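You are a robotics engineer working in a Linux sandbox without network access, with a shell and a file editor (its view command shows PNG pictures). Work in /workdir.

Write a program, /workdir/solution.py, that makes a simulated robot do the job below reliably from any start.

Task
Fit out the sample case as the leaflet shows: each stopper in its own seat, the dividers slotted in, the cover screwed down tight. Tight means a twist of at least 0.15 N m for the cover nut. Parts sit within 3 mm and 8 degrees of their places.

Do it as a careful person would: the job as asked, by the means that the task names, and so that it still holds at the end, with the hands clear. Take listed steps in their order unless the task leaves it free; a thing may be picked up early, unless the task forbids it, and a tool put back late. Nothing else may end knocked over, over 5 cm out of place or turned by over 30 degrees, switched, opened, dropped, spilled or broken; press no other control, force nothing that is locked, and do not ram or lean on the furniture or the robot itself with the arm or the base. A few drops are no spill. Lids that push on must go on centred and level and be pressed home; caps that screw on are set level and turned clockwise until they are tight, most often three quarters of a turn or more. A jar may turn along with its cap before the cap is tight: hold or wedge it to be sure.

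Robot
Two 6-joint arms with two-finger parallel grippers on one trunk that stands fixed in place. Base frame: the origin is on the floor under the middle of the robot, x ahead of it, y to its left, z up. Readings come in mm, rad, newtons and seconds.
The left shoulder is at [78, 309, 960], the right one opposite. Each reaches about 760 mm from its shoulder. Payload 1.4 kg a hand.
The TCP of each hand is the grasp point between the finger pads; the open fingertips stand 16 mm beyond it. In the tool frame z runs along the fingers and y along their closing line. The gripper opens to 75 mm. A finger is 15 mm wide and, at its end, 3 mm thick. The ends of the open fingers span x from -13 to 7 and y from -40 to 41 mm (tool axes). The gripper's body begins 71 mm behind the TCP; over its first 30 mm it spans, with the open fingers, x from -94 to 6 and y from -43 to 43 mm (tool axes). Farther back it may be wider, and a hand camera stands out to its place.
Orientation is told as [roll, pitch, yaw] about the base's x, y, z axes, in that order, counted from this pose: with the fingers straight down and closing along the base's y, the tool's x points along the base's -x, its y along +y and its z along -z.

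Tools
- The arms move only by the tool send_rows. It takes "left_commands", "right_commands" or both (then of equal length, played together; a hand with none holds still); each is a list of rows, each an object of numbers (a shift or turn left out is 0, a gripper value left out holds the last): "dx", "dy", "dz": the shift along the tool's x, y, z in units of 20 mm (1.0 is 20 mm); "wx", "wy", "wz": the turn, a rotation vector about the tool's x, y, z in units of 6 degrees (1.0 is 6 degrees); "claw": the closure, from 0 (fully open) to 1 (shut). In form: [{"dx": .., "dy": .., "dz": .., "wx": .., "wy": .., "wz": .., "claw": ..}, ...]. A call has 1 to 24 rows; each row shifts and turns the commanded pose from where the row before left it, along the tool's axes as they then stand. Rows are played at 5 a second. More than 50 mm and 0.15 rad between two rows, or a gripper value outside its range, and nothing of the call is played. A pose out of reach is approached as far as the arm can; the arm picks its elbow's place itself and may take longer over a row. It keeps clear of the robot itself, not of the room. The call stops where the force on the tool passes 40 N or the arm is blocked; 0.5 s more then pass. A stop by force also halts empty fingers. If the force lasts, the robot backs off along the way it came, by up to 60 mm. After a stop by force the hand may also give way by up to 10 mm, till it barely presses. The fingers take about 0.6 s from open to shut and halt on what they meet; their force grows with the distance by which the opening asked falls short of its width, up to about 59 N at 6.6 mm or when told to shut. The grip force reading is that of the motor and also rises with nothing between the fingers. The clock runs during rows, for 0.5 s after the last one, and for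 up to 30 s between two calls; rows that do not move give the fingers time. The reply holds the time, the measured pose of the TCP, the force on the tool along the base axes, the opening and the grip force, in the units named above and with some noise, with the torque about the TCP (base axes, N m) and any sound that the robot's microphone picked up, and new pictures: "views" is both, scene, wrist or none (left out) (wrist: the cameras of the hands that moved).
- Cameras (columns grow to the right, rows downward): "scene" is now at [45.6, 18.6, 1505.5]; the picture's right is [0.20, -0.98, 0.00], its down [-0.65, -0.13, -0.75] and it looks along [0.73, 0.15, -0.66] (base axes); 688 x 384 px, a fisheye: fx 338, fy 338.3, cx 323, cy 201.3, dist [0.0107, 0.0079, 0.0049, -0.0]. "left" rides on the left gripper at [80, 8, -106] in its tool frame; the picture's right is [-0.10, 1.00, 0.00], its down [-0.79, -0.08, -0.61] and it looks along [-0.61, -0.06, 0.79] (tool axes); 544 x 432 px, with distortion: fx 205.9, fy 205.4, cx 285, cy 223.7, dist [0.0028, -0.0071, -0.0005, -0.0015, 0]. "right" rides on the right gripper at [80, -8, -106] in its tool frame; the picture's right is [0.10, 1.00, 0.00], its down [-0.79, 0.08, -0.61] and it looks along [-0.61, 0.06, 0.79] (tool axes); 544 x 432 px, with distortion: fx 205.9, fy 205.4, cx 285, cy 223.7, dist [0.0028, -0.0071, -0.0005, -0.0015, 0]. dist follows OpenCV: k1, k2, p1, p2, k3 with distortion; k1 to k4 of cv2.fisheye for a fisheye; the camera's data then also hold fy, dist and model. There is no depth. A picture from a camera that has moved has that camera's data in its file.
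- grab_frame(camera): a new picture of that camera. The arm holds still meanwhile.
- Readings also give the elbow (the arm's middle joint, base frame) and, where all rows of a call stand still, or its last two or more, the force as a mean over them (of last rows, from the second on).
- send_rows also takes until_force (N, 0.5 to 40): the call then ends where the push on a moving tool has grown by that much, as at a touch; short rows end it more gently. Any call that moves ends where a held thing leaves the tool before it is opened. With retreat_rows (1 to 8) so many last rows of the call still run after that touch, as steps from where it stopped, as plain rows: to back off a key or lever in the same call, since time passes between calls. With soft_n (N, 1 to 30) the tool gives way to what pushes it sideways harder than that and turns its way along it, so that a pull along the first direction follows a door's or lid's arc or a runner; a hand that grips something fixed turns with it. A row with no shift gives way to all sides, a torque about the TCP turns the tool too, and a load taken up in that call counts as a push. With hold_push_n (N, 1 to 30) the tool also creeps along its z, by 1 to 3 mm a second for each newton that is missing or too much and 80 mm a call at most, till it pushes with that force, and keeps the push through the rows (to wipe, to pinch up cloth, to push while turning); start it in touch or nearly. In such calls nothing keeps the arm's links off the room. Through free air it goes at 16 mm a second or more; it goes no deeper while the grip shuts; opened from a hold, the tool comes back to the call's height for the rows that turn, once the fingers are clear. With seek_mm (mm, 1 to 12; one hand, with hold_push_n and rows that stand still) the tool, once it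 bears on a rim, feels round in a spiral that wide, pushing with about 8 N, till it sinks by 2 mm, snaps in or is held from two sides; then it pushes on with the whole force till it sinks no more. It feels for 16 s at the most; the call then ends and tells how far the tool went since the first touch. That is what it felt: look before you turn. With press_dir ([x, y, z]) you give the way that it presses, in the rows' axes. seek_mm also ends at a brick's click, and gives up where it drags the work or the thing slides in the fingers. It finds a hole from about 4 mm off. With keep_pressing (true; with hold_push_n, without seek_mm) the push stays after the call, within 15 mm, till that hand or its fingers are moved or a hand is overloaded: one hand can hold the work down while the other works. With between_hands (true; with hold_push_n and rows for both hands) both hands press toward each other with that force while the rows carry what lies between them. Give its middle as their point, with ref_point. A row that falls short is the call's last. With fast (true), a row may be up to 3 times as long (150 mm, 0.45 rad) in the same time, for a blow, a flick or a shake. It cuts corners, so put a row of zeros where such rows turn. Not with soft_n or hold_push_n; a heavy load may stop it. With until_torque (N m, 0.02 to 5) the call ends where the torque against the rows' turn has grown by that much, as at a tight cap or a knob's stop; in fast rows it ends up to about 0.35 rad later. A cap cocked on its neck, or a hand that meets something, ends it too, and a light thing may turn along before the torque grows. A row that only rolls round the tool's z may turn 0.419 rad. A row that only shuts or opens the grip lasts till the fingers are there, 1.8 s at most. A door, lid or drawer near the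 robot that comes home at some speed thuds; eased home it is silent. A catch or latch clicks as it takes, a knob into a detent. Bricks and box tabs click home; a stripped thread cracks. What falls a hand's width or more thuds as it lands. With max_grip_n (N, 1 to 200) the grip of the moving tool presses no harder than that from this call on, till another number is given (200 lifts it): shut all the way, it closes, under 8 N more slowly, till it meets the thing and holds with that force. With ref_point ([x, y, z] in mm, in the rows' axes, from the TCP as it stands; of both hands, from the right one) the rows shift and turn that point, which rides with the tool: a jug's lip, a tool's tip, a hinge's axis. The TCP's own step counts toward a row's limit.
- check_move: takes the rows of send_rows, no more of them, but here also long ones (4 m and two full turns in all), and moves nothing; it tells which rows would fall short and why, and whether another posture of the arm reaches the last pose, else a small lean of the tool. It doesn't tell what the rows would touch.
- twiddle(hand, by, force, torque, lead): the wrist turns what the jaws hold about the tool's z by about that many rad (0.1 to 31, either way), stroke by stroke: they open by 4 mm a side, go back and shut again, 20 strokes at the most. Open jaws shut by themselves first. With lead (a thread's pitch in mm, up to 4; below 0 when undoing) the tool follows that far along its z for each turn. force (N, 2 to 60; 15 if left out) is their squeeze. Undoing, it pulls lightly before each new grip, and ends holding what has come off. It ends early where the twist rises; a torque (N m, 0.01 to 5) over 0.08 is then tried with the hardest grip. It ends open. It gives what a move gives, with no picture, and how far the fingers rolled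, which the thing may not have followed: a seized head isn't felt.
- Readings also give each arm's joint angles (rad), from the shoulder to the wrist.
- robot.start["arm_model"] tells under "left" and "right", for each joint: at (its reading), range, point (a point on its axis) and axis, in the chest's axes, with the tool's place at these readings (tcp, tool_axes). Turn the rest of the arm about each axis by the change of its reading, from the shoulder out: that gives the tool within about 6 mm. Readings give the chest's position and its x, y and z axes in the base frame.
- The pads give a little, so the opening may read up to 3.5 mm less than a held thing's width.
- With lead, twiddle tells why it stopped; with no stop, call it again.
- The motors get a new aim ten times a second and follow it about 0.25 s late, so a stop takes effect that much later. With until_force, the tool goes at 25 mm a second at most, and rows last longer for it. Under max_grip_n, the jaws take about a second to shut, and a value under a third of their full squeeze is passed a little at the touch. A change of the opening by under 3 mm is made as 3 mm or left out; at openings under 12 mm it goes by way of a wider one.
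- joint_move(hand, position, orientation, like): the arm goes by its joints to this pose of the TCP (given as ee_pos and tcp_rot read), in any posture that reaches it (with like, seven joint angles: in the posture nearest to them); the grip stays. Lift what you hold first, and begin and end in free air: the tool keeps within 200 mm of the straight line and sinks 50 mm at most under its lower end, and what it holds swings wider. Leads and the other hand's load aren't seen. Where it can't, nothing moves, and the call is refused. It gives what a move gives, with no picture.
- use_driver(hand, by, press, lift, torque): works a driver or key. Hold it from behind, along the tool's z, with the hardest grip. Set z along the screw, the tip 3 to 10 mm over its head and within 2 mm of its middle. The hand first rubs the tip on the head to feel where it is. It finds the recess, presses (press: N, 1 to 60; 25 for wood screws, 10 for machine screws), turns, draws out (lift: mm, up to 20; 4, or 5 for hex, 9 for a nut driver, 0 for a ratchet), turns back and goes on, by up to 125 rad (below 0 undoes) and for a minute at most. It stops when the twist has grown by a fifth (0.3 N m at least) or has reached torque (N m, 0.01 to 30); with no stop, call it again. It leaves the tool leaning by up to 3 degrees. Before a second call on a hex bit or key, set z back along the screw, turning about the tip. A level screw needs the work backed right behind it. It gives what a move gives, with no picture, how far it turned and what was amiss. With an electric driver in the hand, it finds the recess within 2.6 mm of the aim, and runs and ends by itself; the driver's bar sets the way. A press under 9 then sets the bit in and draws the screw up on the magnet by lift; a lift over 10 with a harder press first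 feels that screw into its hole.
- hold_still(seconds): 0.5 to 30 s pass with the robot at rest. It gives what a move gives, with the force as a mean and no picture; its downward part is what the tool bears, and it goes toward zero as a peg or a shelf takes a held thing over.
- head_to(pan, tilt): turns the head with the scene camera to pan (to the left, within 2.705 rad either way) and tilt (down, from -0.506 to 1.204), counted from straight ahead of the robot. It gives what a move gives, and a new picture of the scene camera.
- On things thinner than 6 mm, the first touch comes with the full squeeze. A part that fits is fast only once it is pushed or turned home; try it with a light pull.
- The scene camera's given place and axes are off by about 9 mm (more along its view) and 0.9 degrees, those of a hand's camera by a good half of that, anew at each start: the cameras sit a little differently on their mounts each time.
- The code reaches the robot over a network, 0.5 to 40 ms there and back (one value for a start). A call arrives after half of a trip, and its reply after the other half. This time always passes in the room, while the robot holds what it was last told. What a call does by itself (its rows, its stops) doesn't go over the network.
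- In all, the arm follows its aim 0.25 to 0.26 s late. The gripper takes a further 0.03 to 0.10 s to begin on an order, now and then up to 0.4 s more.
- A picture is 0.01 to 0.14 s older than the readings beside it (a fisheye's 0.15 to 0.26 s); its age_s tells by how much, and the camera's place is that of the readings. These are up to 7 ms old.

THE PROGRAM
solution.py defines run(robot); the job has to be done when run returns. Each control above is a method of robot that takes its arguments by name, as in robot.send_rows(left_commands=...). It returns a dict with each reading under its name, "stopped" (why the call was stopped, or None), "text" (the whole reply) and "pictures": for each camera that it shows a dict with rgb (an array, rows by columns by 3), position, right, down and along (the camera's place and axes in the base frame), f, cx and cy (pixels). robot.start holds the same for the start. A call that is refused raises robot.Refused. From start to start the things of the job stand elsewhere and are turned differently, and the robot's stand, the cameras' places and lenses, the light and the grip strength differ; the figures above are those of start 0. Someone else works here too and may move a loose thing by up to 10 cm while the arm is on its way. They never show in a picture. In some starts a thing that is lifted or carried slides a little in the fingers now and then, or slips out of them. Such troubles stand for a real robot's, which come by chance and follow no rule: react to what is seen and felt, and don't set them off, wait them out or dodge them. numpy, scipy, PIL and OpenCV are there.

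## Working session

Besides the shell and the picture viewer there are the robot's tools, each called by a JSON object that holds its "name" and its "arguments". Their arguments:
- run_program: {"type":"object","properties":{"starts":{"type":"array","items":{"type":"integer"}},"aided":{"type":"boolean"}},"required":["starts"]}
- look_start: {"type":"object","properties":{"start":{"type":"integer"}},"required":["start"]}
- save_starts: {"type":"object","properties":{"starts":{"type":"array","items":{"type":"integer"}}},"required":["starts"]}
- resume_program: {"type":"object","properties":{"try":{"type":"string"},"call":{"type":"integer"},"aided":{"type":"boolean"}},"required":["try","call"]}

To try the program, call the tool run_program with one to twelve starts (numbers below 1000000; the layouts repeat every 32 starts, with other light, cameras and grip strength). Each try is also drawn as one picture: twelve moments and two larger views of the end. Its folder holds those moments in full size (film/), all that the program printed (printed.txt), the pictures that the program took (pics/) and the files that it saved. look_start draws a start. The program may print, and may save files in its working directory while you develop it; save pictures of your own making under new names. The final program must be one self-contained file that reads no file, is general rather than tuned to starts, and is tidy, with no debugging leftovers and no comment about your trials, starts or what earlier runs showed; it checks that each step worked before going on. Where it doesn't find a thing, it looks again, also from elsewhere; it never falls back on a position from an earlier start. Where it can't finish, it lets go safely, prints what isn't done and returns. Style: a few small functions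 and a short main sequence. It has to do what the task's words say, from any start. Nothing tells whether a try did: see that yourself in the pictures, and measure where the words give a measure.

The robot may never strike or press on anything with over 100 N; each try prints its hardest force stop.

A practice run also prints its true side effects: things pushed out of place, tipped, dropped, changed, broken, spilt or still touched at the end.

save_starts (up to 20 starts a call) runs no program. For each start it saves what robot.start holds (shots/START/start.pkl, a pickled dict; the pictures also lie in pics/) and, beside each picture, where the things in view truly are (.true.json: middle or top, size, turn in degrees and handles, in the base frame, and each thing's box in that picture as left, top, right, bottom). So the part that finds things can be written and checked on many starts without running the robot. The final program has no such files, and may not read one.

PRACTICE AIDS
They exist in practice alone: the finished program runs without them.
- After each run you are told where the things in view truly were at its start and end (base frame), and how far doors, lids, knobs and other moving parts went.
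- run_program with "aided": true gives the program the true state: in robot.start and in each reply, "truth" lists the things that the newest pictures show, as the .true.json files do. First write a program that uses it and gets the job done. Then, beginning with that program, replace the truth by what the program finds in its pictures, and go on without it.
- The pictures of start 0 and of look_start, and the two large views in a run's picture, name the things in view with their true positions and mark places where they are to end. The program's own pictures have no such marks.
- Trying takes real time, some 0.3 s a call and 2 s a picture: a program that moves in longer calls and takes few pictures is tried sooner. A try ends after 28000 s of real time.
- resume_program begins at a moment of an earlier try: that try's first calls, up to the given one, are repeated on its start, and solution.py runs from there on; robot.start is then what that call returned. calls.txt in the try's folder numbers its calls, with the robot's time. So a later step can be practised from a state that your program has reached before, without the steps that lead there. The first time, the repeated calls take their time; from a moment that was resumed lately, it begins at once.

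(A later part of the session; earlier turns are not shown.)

```bash
cd /workdir && cat src/50_bench.py
```

```text
# ---------------------------------------------------------------- knowing where things are

FAIR, GOOD, FINE = 0.42, 0.55, 0.74                 # how well an outline matches
SWAY = spread((0, 0, 1.5), (0.3, 0.3, 0))           # how far a calibrated hand may be off in height and tilt
STEADY = np.zeros(6)
IN_CLIPS = spread((0.1, 2, 0), (0, 2, 0))           # how a divider sits in its rack


class Bench:
    """The robot, and what it knows of the things on the table."""

    def __init__(self, robot):
        self.robot, self.left, self.right = robot, Arm(robot, "left"), Arm(robot, "right")
        self.arms = self.left, self.right
        self.table, self.tray, self.cover = make_table(), make_tray(), make_cover()
        self.long_rack = make_rack("long rack", (18, 70), 60, (0,))
        self.short_rack = make_rack("short rack", (72, 55), 45, RACK_PLACES)
        self.stoppers = [t.on(self.tray, t.home) for t in make_stoppers()]
        self.case = make_case(self.stoppers)
        self.long_divider = make_long_divider().on(self.long_rack, flat(0, 0, BOARD), IN_CLIPS)
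        self.short_dividers = [make_short_divider().on(self.short_rack, flat(x, 0, BOARD), IN_CLIPS) for x in RACK_PLACES]
        self.studs = [make_stud().on(self.case, flat(x, y, WALL)) for x, y in STUDS]
        self.nuts = [make_nut() for _ in STUDS]
        self.small_things, self.dividers = self.stoppers + self.nuts, [self.long_divider, *self.short_dividers]
        self.things, self.sights, self.scene_pose = [], [], None

    def group(self, thing):
        return [t for t in self.things if t.rides(thing)]

    def in_view(self, arm):
        return self.things + [self.left.hand, self.right.hand] if arm else self.things

    def other(self, arm):
        return self.left if arm is self.right else self.right

    def nearest(self, place):
        return min((arm for arm in self.arms if not self.held(arm)), key=lambda arm: norm(place[:2] - arm.base[:2]))

    def held(self, arm):
        return next((t for t in self.things if t.base is arm.hand), None)

    def holder(self, thing):
        return next((arm for arm in self.arms if thing.base is arm.hand), None)

    def scene(self):
        for arm in self.arms:
            arm.rest(440 if self.held(arm) else 300)
        return View(self.robot.grab_frame(camera="scene")["pictures"]["scene"], self.scene_pose)

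    def align(self, view, arm, loose, wanted=None, sway=SWAY, starts=(None,), widths=(1, 3), good=GOOD, enough=FINE):
        """Fits the loose things to the picture, from several starts and ever more widely until it matches well.
        Keeps the best fit and tells its match, if that is good enough."""
        things = self.in_view(arm)
        wanted = wanted or [t for t in self.things if any(map(t.rides, loose))]
        state = lambda: (view.pose, [(t.local, t.seen, t.match) for t in things])

        def restore(camera, rest):
            view.pose = camera
            for thing, own in zip(things, rest):
                thing.local, thing.seen, thing.match = own

        before = state()
        best, kept = good, None
        for start, width in product(starts, widths):
            restore(*before)
            if start is not None:
                next(iter(loose)).at(start)
            match = fit(view, things, {t: s * width for t, s in loose.items()}, wanted, arm and arm.hand, sway)
            show(view, things, wanted, match)  # DEV
            if match > best:
                best, kept = match, state()
            if match > max(enough, good):
                break
        if best < 0.62: restore(*before); dump(self, view, arm, loose, wanted, sway)  # DEV
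        restore(*kept or before)
        if arm:
            arm.drift = arm.pose @ inv(arm.true(arm.q)) @ arm.drift
        return best if kept else 0

    def search(self, view, arm, thing, centre, half, yaws, z=TABLE, sway=SWAY, good=GOOD):
        """Looks for a thing in an area of a picture."""
        found = [best for best, *_ in spot(view, self.in_view(arm), thing, centre, half, turns(yaws), z, count=3)]
        log("  spot", thing.name, np.array([gain for gain, _ in found]))  # DEV
        return self.align(view, arm, {thing: thing.doubt(4)}, sway=sway, starts=[pose for _, pose in found], good=good)

    def close_view(self, place):
        """Pictures of a place from three sides, by the nearest free hand."""
        arm, views = self.nearest(place), []
        self.other(arm).rest()
        arm.jaws(75)
        for roll in (-85, 0, 85):
            pose = arm.raised(arm.over(np.array([*place[:2], CLEAR]), 4, roll) @ frame((30, 0, 0)), 0)
            if arm.room(pose) > 0:
                arm.travel(pose)
                views.append(arm.view())
        return Views(views or [self.scene()])

    def find(self, thing, centre, half, yaws, scene):
        """Looks for a thing on the table: from the head, and if need be from a hand."""
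        if not (self.search(scene, None, thing, centre, half, yaws, sway=STEADY, good=FAIR if thing is self.case else 0.5)
                or self.search(self.close_view(np.array(centre)), None, thing, centre, half, yaws, sway=STEADY)):
            raise Trouble(f"the {thing.name} isn't to be seen")

    def clearance(self, thing):
        """How high a thing is above what lies under its middle."""
        drops = [body.hit(put(inv(t.pose), thing.centre), -t.pose[2:3, :3])[0]
                 for t in (self.case, self.tray, self.cover) for body in t.bodies if body.trust]
        return put(thing.pose, thing.corners)[:, 2].min() - max(thing.centre[2] - min(drops), TABLE)

    def pick_out(self, view, thing, place):
        """The best match for a stopper or a nut near a place, however it lies, and its pose."""
        bases = [t for t in (self.case, self.tray) if np.all(np.abs(put(inv(t.pose), place)[:2]) < t.corners[:, :2].max(0) + 60)]
        for base in bases:
            self.align(view, None, {base: base.doubt(3)}, sway=STEADY, good=FAIR)
        others, best = [t.centre for t in self.small_things if t is not thing], (0, None)
        found = [options for z in (0, 10, 24, 46)[:1 + 3 * len(bases)]
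                 for options in spot(view, self.things, thing, place, 80, stances(thing), TABLE + z, count=3)]
        for options in sorted(found, key=lambda options: -options[0][0])[:6]:
            starts = [T for rank, (gain, T) in enumerate(options) if gain > -0.1 and (rank < 4 or abs(T[2, :3] @ thing.axis) > 0.5)]
            seen = self.align(view, None, {thing: spread(4, 9 - 9 * thing.axis)}, sway=STEADY, starts=starts, widths=[1], enough=1)
            log("  gain", options[0][0], seen, thing.place, thing.pose[:3, :3] @ thing.axis) if seen else None  # DEV
            if seen > best[0] and thing.seen > 25 and self.clearance(thing) > -6 and norm(others - thing.centre, axis=1).min() > 12:
                best = seen, thing.pose
            if best[0] > 0.8:
                break
        return best

    def tell_side(self, view, nut):
        """Tells from the height of its dark hole which side of a nut is up."""
        over = frame(2 * nut.bodies[-1].middle, DOWN)
        pose, heights = nut.pose if nut.pose[2, 2] > 0 else nut.pose @ over, []
        bore = np.arange(5, 20, 0.25)[:, None, None] * UP + [2 * T[:3, 0] for T in turns(range(0, 360, 45))]
        for part in view.parts:
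            self.align(part, None, {nut.at(pose): spread(3, 0)}, sway=STEADY)
            heights.append(bore[part.sample(part.tones, part.pixels(put(nut.pose, bore)))[..., 0].mean(1).argmin(), 0, 2])
        nut.at(pose @ over if np.median(heights) > 11.6 else pose)

    def find_small(self, thing, scene):
        """Looks closely for a stopper or a nut: wherever the head sees its like, and where it was. Gives the pictures."""
        last, best = thing.on(None).place.copy(), (0, None, None)
        hints = [top for top, *_ in spot(scene, self.things, thing, (590, 0), (240, 590), stances(thing), TABLE + 4, count=4)]
        hints = sorted(((gain - norm(T[:3, 3] - last) / 2000, *put(T, thing.middle)) for gain, T in hints), reverse=True)
        log("  hints", *np.array(hints)[:, :3])  # DEV
        thing.astray = True
        for place in np.insert(np.array(hints)[:, 1:], int(hints[0][0] > 0.1), last, 0):
            view = self.close_view(place)
            best = max(best, (*self.pick_out(view, thing, place), view), key=lambda sight: sight[0])
            if best[0] > 0.65:
                break
        seen, pose, view = best
        thing.at(pose if seen else flat(*last))
        if not seen:
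            raise Trouble(f"the {thing.name} isn't to be seen")
        if thing in self.nuts and abs(pose[2, 2]) > 0.7:
            self.tell_side(view, thing)
        if self.clearance(thing) < 3:
            thing.at(moved(thing.pose, -self.clearance(thing) * UP))
        return view

    def look_again(self, *things):
        """Finds things anew that may have been moved or dropped, and what they may have knocked aside."""
        scene = self.scene()
        for thing in things:
            if thing in self.small_things and thing.base not in self.studs:
                view = self.find_small(thing, scene)
                near = [t for t in self.small_things if 0 < norm(t.place - thing.place) < 75 and t.base not in self.studs]
                for neighbour in near:
                    if not self.align(view, None, {neighbour: neighbour.doubt(2)}, sway=STEADY, widths=[1], good=FAIR):
                        with suppress(Trouble):
                            self.find_small(neighbour, scene)
            elif not thing.base:
                self.find(thing, thing.place, 130, thing.yaw + np.arange(-45, 46, 5), scene)
            log("  again", thing.name, thing.place, thing.yaw)  # DEV

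    def observe_held(self, arm, thing, view=None):
        """Corrects a thing's place in the fingers, where it can slide and tip between the pads."""
        across = np.abs(thing.local[1, :3])
        slip = spread(1.2 - across, 0.3 + across * min(60 / np.abs(thing.corners).max(), 2))
        slip[5] *= not thing.round
        return self.align(view or arm.view(), arm, {thing: slip}, sway=STEADY, widths=(1, 3, 8), good=FAIR)

    def observe_across(self, helper, plate):
        """Corrects a held divider's place within its own plane, as the other hand sees it against the case."""
        view = helper.view()
        self.align(view, helper, {}, self.group(self.case), spread(2, 0.4), good=FAIR)
        return self.align(view, helper, {plate: spread((0, 1.5, 1.5), (1.2, 0, 0))}, sway=STEADY, good=FAIR)

    def observe(self, arm, thing, mm=2.0, view=None):
        """Corrects a thing's place, as this arm sees it now, along with what it rides on. Tells by how much."""
        view, before, whole = view or arm.view(), thing.pose, thing.base or thing
        if thing.astray:        # it has been seen from three sides, while this picture may show little of it
            if not (self.align(view, arm, {thing: thing.doubt(mm)}, sway=STEADY, widths=[1]) and thing.seen > 15):
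                thing.at(before)
            return norm(thing.place - before[:3, 3])
        seen = self.align(view, arm, {whole: whole.doubt(mm)}, good=0.2)
        if seen < GOOD and whole not in self.small_things:
            around = whole.place, 40, whole.yaw + np.arange(-12, 13, 4)
            seen = self.search(view, arm, whole, *around, good=seen + 0.05) or seen
        plays = {t: t.play for t in self.group(whole) if t.play is not None}
        if plays:
            seen = self.align(view, arm, {whole: whole.doubt(1.5)} | plays, good=FAIR)
        elif seen and thing is not whole:
            seen = self.align(view, arm, {thing: thing.doubt(1)}, sway=STEADY)
        if seen < (GOOD if thing in self.small_things else FAIR):
            raise Trouble(f"the {thing.name} isn't where it was")
        return norm(thing.place - before[:3, 3])

    def gap(self, T, opening, beside):
        """How near the hand in that pose comes to the things beside one."""
        points = put(T, hand_points(round(opening)))
        return min(t.gap(points) for t in self.things if t is not beside)

    def ease(self, arm, T, opening, beside):
        """How much room a hand pose leaves the joints, and the fingers among the other things."""
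        room = min(arm.room(T), arm.room(moved(T, 30 * UP)))
        return room - 99 if room < 0.03 else min(20 * room, 7) + np.interp(self.gap(T, opening, beside), (-15, 0, 5), (-45, 0, 5))

    def roomiest(self, arm, poses, opening, beside):
        return max(poses, key=lambda T: self.ease(arm, T, opening, beside))

    def calibrate(self):
        """Looks at the case from many sides to learn where the hands and their cameras truly are."""
        self.sights = []
        for arm in self.arms:
            arm.jaws(40)
            eyes = []
            for x, y, z, lean, roll in POSTS:
                arm.travel(arm.over(self.case.place + [x, -y * arm.sign, z], lean, roll))
                view, case = arm.view(), self.case.pose
                sway = spread((0, 0, 8), (2, 2, 0)) / (1 + len(eyes)) ** 0.5
                if self.search(view, arm, self.case, self.case.place, 50, self.case.yaw + np.arange(-9, 10, 3), sway=sway):
                    sight, held = inv(self.case.pose) @ view.pose, arm.pose
                    fit(view, self.in_view(arm), {arm.hand: spread(6 / (1 + len(eyes)), 0.4)})
                    if arm.hand.match > GOOD:
                        eye = inv(arm.pose) @ view.pose
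                        eyes.append(np.r_[eye[:3, 3], angle(eye)])
                        arm.eye = twist(np.median(eyes, 0))
                    self.sights.append((arm, arm.q + arm.backlash, sight))
                    self.case.at(case)
                    scatter = self.adjust()
            if len(eyes) < 3 or scatter > 2:
                raise Trouble(f"the {arm.side} hand's camera doesn't see the case and the fingers steadily")
            log(arm.side, "eyes", len(eyes), np.std(eyes, 0) * [1, 1, 1, 57, 57, 57])  # DEV
            arm.rest()

    def adjust(self):
        """Sets the joint offsets and the case's place so that they explain all sights of the case. Tells how well."""
        start = self.case.pose

        def misses(x):
            self.case.at(start @ flat(20 * x[0], 20 * x[1], 0, 3 * x[2]))
            for arm, own in zip(self.arms, x[3:].reshape(2, 12)):
                arm.offsets, arm.tip, arm.drift = own[:6] * 0.025, twist(own[6:] * spread(1.5, 0.4)), np.eye(4)
            errors = [inv(arm.true(q - arm.backlash)) @ self.case.pose @ sight @ inv(arm.eye) for arm, q, sight in self.sights]
            errors = np.array([np.r_[E[:3, 3], 250 * angle(E)] for E in errors]).ravel()
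            return np.r_[errors / (1 + (errors / 4) ** 2) ** 0.25, x]

        left = misses(least_squares(misses, np.zeros(27), ftol=1e-4).x)[:-27]
        if len(self.sights) % 8 == 0: log("  adjust", left.reshape(-1, 6).std(0), left.std(), self.case.place, self.case.yaw)  # DEV
        return left.std()

    def survey(self):
        """Finds the case, calibrates all three cameras on it, and then finds the rest."""
        self.things, self.scene_pose = [self.table, self.case, *self.studs], None
        self.robot.head_to(pan=0, tilt=0.9)
        self.find(self.case, (585, 0), 160, range(-30, 31, 3), self.scene())
        self.calibrate()
        view, case = self.scene(), self.case.pose
        self.search(view, None, self.case, self.case.place, 50, self.case.yaw + np.arange(-6, 7, 3), sway=STEADY, good=0.3)
        view.pose = case @ inv(self.case.pose) @ view.pose
        self.case.at(case)
        if not self.align(view, None, {}, [self.case], spread(8, (0.7, 0.7, 1)), good=FAIR):
            raise Trouble("the case isn't to be seen")
        self.scene_pose = view.pose
        for things, *area in [([self.tray, *self.stoppers], (505, -345), 140, range(-40, 41, 4)),
                              ([self.short_rack, *self.short_dividers], (715, -310), 140, range(-60, 61, 6)),
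                              ([self.long_rack, self.long_divider], (725, -20), (120, 180), range(-30, 31, 3)),
                              ([self.cover], (625, 315), 150, range(50, 131, 5)),
                              *(([nut], (470, 0), (110, 240), [0]) for nut in self.nuts)]:
            self.things += things
            self.find(things[0], *area, view)
        for nut, pose in zip(self.nuts, sorted((nut.pose for nut in self.nuts), key=lambda T: -T[1, 3])):
            nut.at(pose)
        self.case.home, self.cover.home = self.case.pose, self.cover.pose


POSTS = [(-60, 130, 170, 20, 0), (-20, 90, 125, 28, 0), (-30, 120, 120, 14, 95), (-40, 50, 115, 22, -95),
         (-140, 60, 120, 0, 0), (-120, 130, 115, 0, -60), (-10, 0, 115, 38, 30), (-110, -50, 120, 20, -30)]
```

```bash
cd /workdir && sed -n 1,400p src/60_steps.py
```

```text
# ---------------------------------------------------------------- taking, carrying and setting down

TIPS = np.array([[0, -12, 12.0], [0, 12, 12]])


def upright(thing):
    return flat(*thing.place, thing.yaw)


def take(bench, arm, thing, hand, force, spare=14, width=None):
    """Grips a thing, with the hand in that pose relative to where the thing is thought to be."""
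    stand, width = lambda: thing.pose if thing.play is None else upright(thing), width or thing.width
    goal = lambda grip=inv(stand()) @ hand: stand() @ grip
    bench.other(arm).rest()
    arm.jaws(width + spare)
    for _ in range(4):
        arm.travel(arm.above(goal(), 35))
        if bench.observe(arm, thing, 3) < 10:
            break
    arm.glide(arm.above(goal(), 25), arm.above(goal(), 8))
    for _ in range(3):
        if bench.observe(arm, thing) > 8:
            raise Trouble(f"the {thing.name} is being moved")
        if arm.landing(goal(), TIPS, [1])[1] < 1.5 and abs(arm.height(goal(), TIPS)) < 1.6:
            break
        if not arm.poise(goal(), TIPS, 1.0, tilt=2) and arm.height(goal(), TIPS) > 5:
            raise Trouble(f"the fingers don't get down to the {thing.name}")
    arm.jaws(0, force)
    log(" shut", (inv(goal()) @ arm.pose)[:3, 3]) if norm((goal() - arm.pose)[:3, 3]) > 3 else None  # DEV
    arm.relax()
    log(" gripped", arm.opening, (inv(goal()) @ arm.pose)[:3, 3])  # DEV
    if not max(width - 4.5, 2) < arm.opening < width + 2:
        raise Trouble(f"the fingers didn't get the {thing.name}")
    if thing.play is not None:      # the pads set a divider upright and square
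        pivot, across = frame(arm.pose[:3, 3]), arm.pose[:3, 1] * np.sign(arm.pose[:3, 1] @ thing.pose[:3, 0])
        thing.at(pivot @ frame(R=turn(np.cross(thing.pose[:3, 0], across))) @ inv(pivot) @ thing.pose)
    thing.at(moved(thing.pose, -put(inv(arm.pose) @ thing.pose, thing.middle)[1] * arm.pose[:3, 1]))
    if thing.play is None:
        bench.align(arm.view(), arm, {thing: thing.doubt(1)}, sway=STEADY)
    thing.on(arm.hand).astray = False


def let_go(arm, thing, base, spare=12):
    arm.relax()
    arm.jaws(arm.opening + spare)
    thing.on(base)


def bare_table(bench, view, area):
    like, expected, _ = likeness(view, bench.things, area)
    return (like[..., 0] > 0.45) & (expected == 0)


def bare_place(bench, arm, aside=0):
    """A bare place where the arm reaches straight down, at least that far to its side of the table."""
    area = grid((450, -(310 + aside / 2) * arm.sign), (120, 310 - aside / 2), 4, TABLE)
    bare = np.pad(np.uint8(bare_table(bench, bench.scene(), area)), 1)
    room = 4 * cv2.distanceTransform(bare, cv2.DIST_L2, 5)[1:-1, 1:-1]
    worth = np.minimum(room, 60) - 0.3 * np.maximum(norm(area - arm.base, axis=2) - 510, 0) - 0.01 * np.abs(area[..., 1])
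    log(" bare", room.ravel()[worth.argmax()], area.reshape(-1, 3)[worth.argmax()])  # DEV
    return frame(area.reshape(-1, 3)[worth.argmax()])


def spare_place(bench, arm, thing):
    """Where a thing can wait."""
    if thing in bench.stoppers and arm is bench.right:
        vacant = [t.home for t in bench.stoppers if t is thing or t.round and thing.round and t.base is bench.case]
        return bench.tray.pose @ moved(min(vacant, key=lambda T: T[1, 3]), (-25 * thing.round, 0, 0))
    return thing.home if thing is bench.cover else bare_place(bench, arm)


def askew(thing, pose):
    """By how many degrees a thing in that pose is tipped out of its proper stance."""
    return np.degrees(abs(np.arcsin(np.clip(pose[2, :3] @ thing.axis, -1, 1)) - np.arcsin(thing.axis[2])))


def unrest(thing, pose):
    """What speaks against letting go of a thing in that pose: it should come to rest properly, or else on its side."""
    return np.interp(askew(thing, pose), (0, 45, 90, 135, 180), (0, 20, 12, 32, 24))


def rest_pose(bench, arm, thing, place):
    """The best pose in which the hand can set down what it holds."""
    def worth(T):
        total = bench.ease(arm, T @ inv(thing.local), arm.opening + 12, thing) - unrest(thing, T)
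        if askew(thing, T) > 45 and total > -50:     # it has to be taken once more, with the fingers leaning far back
            again = tips_at(put(T, thing.middle) - 6 * UP, heading(T[:3, :3] @ thing.axis), -38)
            return total + max(bench.ease(arm, again, thing.width + 10, thing), -10) / 2 - 6
        return total - 20 * (not thing.round) * abs(T[:3, 0] @ place[:3, 1])

    ways = (tool(UP, side, lean) @ thing.local for side in range(0, 360, 10) for lean in range(-40, 47, 3))
    return max((moved(thing.resting(T[:3, :3]), place[:3, 3]) for T in ways), key=worth)


def lowest_way(bench, arm, thing, goal):
    """The least height at which the hand and what it holds pass well over everything."""
    points = np.vstack([hand_points(round(arm.opening)), put(thing.local, thing.corners)])
    for clear in np.arange(TABLE + 38, CLEAR, 8):
        ends = arm.raised(arm.pose, clear), arm.raised(goal, clear)
        swept = np.vstack([put(between(*ends, share), points) for share in np.linspace(0, 1, 40)])
        if min(t.gap(swept) for t in bench.things[1:] if t is not thing) > 15:
            return clear
    return CLEAR


def set_down(bench, arm, thing, place):
    goal = rest_pose(bench, arm, thing, place) @ inv(thing.local)
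    log(" down", goal[:3, 2], askew(thing, goal @ thing.local), lowest_way(bench, arm, thing, arm.lifted(goal, 12)) - TABLE)  # DEV
    arm.travel(arm.lifted(goal, 12), lowest_way(bench, arm, thing, arm.lifted(goal, 12)), step=20)
    arm.lower(goal, TIPS, 2)
    let_go(arm, thing, None)
    thing.at(moved(thing.pose, (place[2, 3] - put(thing.pose, thing.corners)[:, 2].min()) * UP))
    if askew(thing, thing.pose) < 25:
        thing.at(flat(*thing.place[:2], place[2, 3], thing.yaw))
    arm.glide(arm.above(arm.pose, 25), step=5)


def carry(bench, arm, thing, *poses, **options):
    """Moves a held thing through poses in the case."""
    arm.glide(*(bench.case.pose @ T @ inv(thing.local) for T in poses), **options)


def bring(bench, arm, thing, pose, clear=CLEAR):
    """Brings a held thing to a pose over the case, and looks at the case from there."""
    for _ in range(3):
        arm.travel(bench.case.pose @ pose @ inv(thing.local), clear)
        if bench.observe(arm, bench.case, 3) < 15:
            return


def heights(thing, marks):
    """How high above the case's floor the marks on a thing are."""
    return put(thing.pose, marks)[:, 2] - TABLE - FLOOR


def aim(bench, arm, thing, goal, marks, within, look=True, helper=None):
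    """Poises a held thing over a pose in the case, so that lowering lands its marks there."""
    for first in (True, False, False, False):
        view, before = arm.view(), thing.local
        seen = bench.observe_held(arm, thing, view)
        if look:
            bench.observe(arm, bench.case, 1, view)
        if helper and (first or not seen):
            seen += bench.observe_across(helper, thing)
        if not seen or norm((thing.local - before)[:3, 3]) > (25 if helper else 7):
            raise Trouble(f"the {thing.name} has slid in the fingers")
        hand, points = bench.case.pose @ goal @ inv(thing.local), put(thing.local, marks)
        if arm.landing(hand, points, [1])[1] < within and 2 < arm.height(hand, points) < 9:
            break
        arm.poise(hand, points, 0.7 * within, 6)
    return hand, points


def enter(bench, arm, thing, seat, marks, depth, within, rest=0.0, look=True):
    """Lowers a held thing straight into its seat, down to the height where it is to be let go."""
    for shift in 2 * within * np.array([(0, 0), (0, 1), (0, -1), (1, 0), (-1, 0), (1, 1), (-1, -1), (1, -1), (-1, 1)]):
        carry(bench, arm, thing, moved(seat, (*shift, depth + 10)))
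        height = arm.lower(*aim(bench, arm, thing, moved(seat, (*shift, depth)), marks, within, look), 6)
        log(" entered", height)  # DEV
        if height < -1:
            carry(bench, arm, thing, moved(seat, (rest - 2) * UP), step=5)
            log(" seated", (inv(bench.case.pose @ seat) @ thing.pose)[:3, 3])  # DEV
            if thing.place[2] - TABLE - seat[2, 3] < rest + min(2.5, depth / 2):
                return
    raise Trouble(f"the {thing.name} doesn't go into its place")


def tipped(toe, height, ahead, tip, aside=0.0):
    """A shift up and toward the toe, with a tip about the toe that raises the heel, and a swing of the heel (mm)."""
    way, length = toe / norm(toe), 2 * norm(toe)
    return frame(toe + height * UP + ahead * way, turn((tip * np.cross(UP, way) + aside * UP) / length)) @ frame(-toe)


# ---------------------------------------------------------------- stoppers and nuts that lie awkwardly

def odd_grips(thing):
    """Hand poses for a small thing however it lies, across it or by its ends, each with the width that it meets."""
    along, lowest = thing.pose[:3, :3] @ thing.axis, put(thing.pose, thing.corners)[:, 2].min()
    ways = [(thing.bodies[-1].middle, side, thing.width) for side in range(0, 360, 20 if abs(along[2]) > 0.98 else 180)]
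    ways += [(thing.middle, side, np.ptp(thing.corners @ thing.axis)) for side in (90, -90) if abs(along[2]) < 0.3]
    for (point, side, width), lean, deep in product(ways, range(-38, 43, 5), (6, 3.5)):
        point, slant = np.maximum(put(thing.pose, point), (-np.inf, -np.inf, lowest + 7.5)), np.radians(abs(lean))
        yield tool(point, heading(along) + side, lean) @ frame((0, 0, (deep - 5.5 * np.sin(slant)) / np.cos(slant) - 16)), width, deep


def odd_grip(bench, thing):
    """The arm, hand pose and width by which a small thing can best be set straight, or None."""
    def worth(arm, hand, width, deep):
        ends = (tool(UP, 0, lean) @ inv(hand) @ thing.pose for lean in range(-22, 45, 6))
        return bench.ease(arm, hand, width + 10, thing) - min(unrest(thing, T) for T in ends) + 1.2 * deep

    options = [(arm, *grip) for grip in odd_grips(thing) if bench.gap(grip[0], grip[1] + 10, thing) > -0.5
               for arm in bench.arms if arm.room(grip[0]) > 0.06]
    return options and max(options, key=lambda option: worth(*option))[:3]


def rake_free(bench, thing):
    """Drags a small thing out of a tight spot, with the fingertips on its top."""
    arm, points = bench.nearest(thing.place), put(thing.pose, thing.corners)
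    space = lambda shift: sum(min(t.gap(points + k * shift + BOX * UP) for t in bench.things if t is not thing) for k in (0.3, 0.6, 1))
    shift = max((25 * T[:3, 0] for T in turns(range(0, 360, 30))), key=space)
    top = np.r_[thing.centre[:2], points[:, 2].max()]
    hand = bench.roomiest(arm, [arm.over(top, lean, roll, 16) for lean in (0, 20) for roll in range(-90, 91, 30)], 8, thing)
    log("rake", arm.side, top, shift)  # DEV
    bench.other(arm).rest()
    arm.jaws(8)
    arm.travel(arm.lifted(hand, 15))
    arm.poise(hand, TIPS, 2, 10, tilt=3)
    arm.lower(hand, TIPS, 4)
    arm.glide(moved(arm.pose, shift), step=4, push=1)
    thing.at(moved(thing.pose, shift))


def take_small(bench, thing, plan, force, spare):
    """Takes a stopper or a nut as planned. While there is no plan, it is set down afresh, or dragged to where that can be done."""
    for _ in range(6):
        if askew(thing, thing.pose) < 20 and (way := plan(bench, thing)):
            return take(bench, way[0], thing, way[1], force, spare)
        if way := odd_grip(bench, thing):
            log("straighten", way[0].side, way[1][:3, 2], way[2], askew(thing, thing.pose))  # DEV
            place = spare_place(bench, way[0], thing)
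            take(bench, way[0], thing, way[1], force, 10, way[2])
            set_down(bench, way[0], thing, place)
        else:
            rake_free(bench, thing)
        bench.look_again(thing)
    raise Trouble(f"the {thing.name} can't be set straight")


# ---------------------------------------------------------------- bringing the case within reach, and back

def nut_arm(bench, nut):
    return bench.arms[bench.nuts.index(nut) // 2]


def nut_grip(bench, nut):
    """The nut's arm and a hand pose for it, or None."""
    arm = nut_arm(bench, nut)
    toward = heading(nut.place - arm.base) - nut.yaw
    hands = [nut.pose @ tips_at(3 * UP, toward + side, lean) for side in (0, 20, -20, 40, -40, 60, -60, 80, -80) for lean in range(0, 45, 4)]
    hand = bench.roomiest(arm, hands, 42, nut)
    return (arm, hand) if arm.room(hand) > 0.05 and bench.gap(hand, 42, nut) > 0.5 else None


def park_nut(bench, nut):
    """Sets a nut aside, at the side of the arm that is to screw it on."""
    place = bare_place(bench, nut_arm(bench, nut), 220)
    take_small(bench, nut, nut_grip, 15, 17)
    set_down(bench, nut_arm(bench, nut), nut, place)


def shove_case(bench, goal, touch):
    """Slides the case with both fingertips on its front wall; touch is their x in the case's frame."""
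    arm, case = bench.right, bench.case
    hook, off = tips_at((touch, 0, 20), 0, 30), 14 * np.sign(touch + 73)
    arm.jaws(75)
    for _ in range(3):
        arm.travel(case.pose @ moved(hook, (off, 0, 50)))
        if bench.observe(arm, case, 3) < 10:
            break
    arm.glide(case.pose @ moved(hook, (off, 0, 0)))
    target = goal
    for _ in range(3):
        arm.glide(target @ hook, step=8)
        pushed = arm.pose @ inv(hook)
        case.at(flat(*pushed[:2, 3], TABLE, heading(pushed[:3, 0])))
        bench.observe(arm, case, 5)
        log("case", case.place, case.yaw, arm.reply["right_contact_force"])  # DEV
        if abs(case.place[0] - goal[0, 3]) < 6:
            break
        target = moved(target, (goal[0, 3] - case.place[0], 0, 0))
    arm.glide(case.pose @ moved(hook, (off, 0, 0)), case.pose @ moved(hook, (off, 0, 60)))
    if abs(case.place[0] - goal[0, 3]) > 15:
        raise Trouble("the case doesn't slide")


def draw_case(bench):
    """Draws the case to where both hands reach its studs straight down, between the tray and the cover."""
    area = grid((400, 0), (120, 160), 4, TABLE)
    edge = area[(bare_table(bench, bench.scene(), area).mean(1) > 0.5).argmax(), 0, 0]
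    right, left = (put(t.pose, t.corners)[:, 1] for t in (bench.tray, bench.cover))
    log("edge", edge, right.max(), left.min())  # DEV
    bench.working_place = flat(np.clip(edge + 50, 432, 446), np.clip((right.max() + left.min()) / 2, -8, 8), TABLE)
    shove_case(bench, bench.working_place, -49.5)


def return_case(bench):
    bench.left.rest()
    shove_case(bench, moved(bench.case.home, (-22, 0, 0)), -90)


# ---------------------------------------------------------------- the stoppers

def stopper_grip(bench, stopper):
    """An arm and a hand pose that leave room both where the stopper is and at its seat, or None."""
    sides = range(-80, 81, 20) if stopper.round else [0, 180]
    here, options = stopper.pose @ flat(0, 0, 0, -stopper.yaw * stopper.round), []
    for arm, lean in product(bench.arms, range(4, 37, 4)):
        grips = [tips_at((0, 0, stopper.hold), side, lean) for side in sides]
        pick, place = (np.array([bench.ease(arm, T @ G, stopper.width + spare, stopper) for G in grips]) - 0.01 * np.abs(sides)
                       for T, spare in ((here, 14), (bench.case.pose @ moved(stopper.seat, 3 * UP), 8)))
        options.append((pick.max() + place.max() - 0.12 * lean, arm, here @ grips[pick.argmax()]))
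    worth, arm, hand = max(options, key=lambda option: option[0])
    log(stopper.name, arm.side, worth, hand[:3, 2], arm.reply["t"])  # DEV
    return (arm, hand) if worth > -20 and bench.gap(hand, stopper.width + 14, stopper) > 0.5 else None


def edge_into_ring(bench, arm, stopper, seat):
    """Sets the stopper's edge into the ring, draws it against the ring's wall and lays it level."""
    radius = stopper.corners[:, 0].max()
    toes, tip = [put(flat(0, 0, 0, yaw), (radius, 0, 0)) for yaw in range(0, 360, 30)], 0.32 * radius
    hand = lambda toe: bench.case.pose @ seat @ tipped(toe, 0, 0, tip) @ inv(stopper.local)
    toe = max(toes, key=lambda toe: bench.ease(arm, hand(toe), stopper.width, stopper) + 0.05 * (hand(toe) @ arm.eye)[2, 3])
    for _ in range(4):
        carry(bench, arm, stopper, seat @ tipped(toe, RING + 10, -2.5, tip))
        arm.lower(*aim(bench, arm, stopper, seat @ tipped(toe, RING, -2.5, tip), [toe], 1.0), 4)
        carry(bench, arm, stopper, seat @ tipped(toe, 0, 3, tip), step=1.5, push=1)
        log(" drawn", (inv(bench.case.pose @ seat) @ stopper.pose)[:3, 3], heights(stopper, [toe]))  # DEV
        for aside in (0, 3, -3):
            carry(bench, arm, stopper, seat @ frame(np.cross(UP, toe) * aside / radius) @ tipped(toe, -2, 2, 0), step=5, push=1)
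            log(" level", (inv(bench.case.pose @ seat) @ stopper.pose)[:3, 3])  # DEV
            if heights(stopper, [(0, 0, 0)])[0] < 1.5:
                return arm.press(3, stopper.place)
    raise Trouble(f"the {stopper.name} doesn't go into its ring")


def seat_stopper(bench, stopper):
    take_small(bench, stopper, stopper_grip, 10, 14)
    arm = bench.holder(stopper)
    seats = [stopper.seat @ T for T in turns(range(0, 360, 10 if stopper.round else 180))]
    hand = lambda seat: bench.case.pose @ seat @ inv(stopper.local)
    seat = max(seats, key=lambda T: bench.ease(arm, hand(T), stopper.width + 8, stopper) - 0.01 * abs(heading(-hand(T)[:3, 0])))
    bring(bench, arm, stopper, moved(seat, 45 * UP))
    if stopper.round:
        edge_into_ring(bench, arm, stopper, seat)
    else:
        enter(bench, arm, stopper, seat, [(x, 0, 0) for x in (-20, 20)], BOX, 0.8, max(BOX - stopper.hold, 0))
    let_go(arm, stopper, bench.case, 8)
    arm.glide(moved(arm.pose, 25 * UP), step=5)
    return arm


def in_seat(bench, stopper):
    off = put(inv(bench.case.pose @ stopper.seat) @ stopper.pose, stopper.middle) - stopper.middle
    log(" off seat", off, askew(stopper, stopper.pose))  # DEV
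    return norm(off) < (2.2 if stopper.round else 3) and askew(stopper, stopper.pose) < 6


def put_stopper(bench, stopper):
    """Seats a stopper, unless it sits already, and looks whether it does."""
    arm = bench.right if in_seat(bench, stopper) else seat_stopper(bench, stopper)
    if stopper.astray:      # it has just been seen in its seat from three sides
        stopper.on(bench.case).astray = False
        return
    bench.other(arm).rest()
    arm.travel(arm.over(put(bench.case.pose, stopper.seat[:3, 3]) + [15, 0, 85], 5), TABLE + 85)
    view = arm.view()
    bench.observe(arm, stopper.on(bench.case, stopper.seat).base, view=view)
    if not (bench.align(view, arm, {stopper: stopper.doubt(1.5)}, sway=STEADY) and in_seat(bench, stopper)):
        raise Trouble(f"the {stopper.name} isn't in its seat")


# ---------------------------------------------------------------- the dividers
# A divider can only be gripped squarely if its plane passes near the shoulder, so its rack is turned for that.
# Its heel is the end at the hand, its toe the other one.

def face(arm, plate):
    """Makes the divider's nearer end its heel. Tells which way along its x leads away from the arm."""
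    plate.local = plate.local @ flat(0, 0, 0, 180 * (put(inv(plate.pose), arm.base)[1] > 0))
    return -np.sign(put(inv(plate.pose), arm.base)[0])


def square_grip(arm, plate, rack_pose, margin=0.2):
    """A grip near the heel of a divider whose rack stands in that pose, or None. Its clips let it tilt a little toward the arm."""
    pose = rack_pose @ inv(plate.base.pose) @ upright(plate)
    away = -np.sign(put(inv(pose), arm.base)[0])
    grips = (frame(R=turn((0, -away * tilt, 0))) @ tips_at((0, -plate.hold, 24), 90, lean)
             for tilt in (0, 0.06) for lean in range(30, 45, 2))
    return next((G for G in grips if arm.room(pose @ G) > margin), None)


def astride(bench, arm, plate, grip, opening):
    """Lowers the open fingers to both sides of a divider."""
    arm.jaws(opening)
    arm.travel(arm.lifted(upright(plate) @ grip, 28))
    if bench.observe(arm, plate) > 25:
        raise Trouble(f"the {plate.name} is being moved")
    arm.poise(upright(plate) @ grip, TIPS, 2, 22, tilt=3)
    arm.lower(upright(plate) @ grip, TIPS)


def swing(plate, yaw):
    """A turn of the long divider and its rack about the point that stays when its heel is moved."""
    pivot = upright(plate) @ flat(0, 40, 0)
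    return pivot @ flat(0, 0, 0, yaw) @ inv(pivot)


def plan_hook(bench, arm, plate):
```

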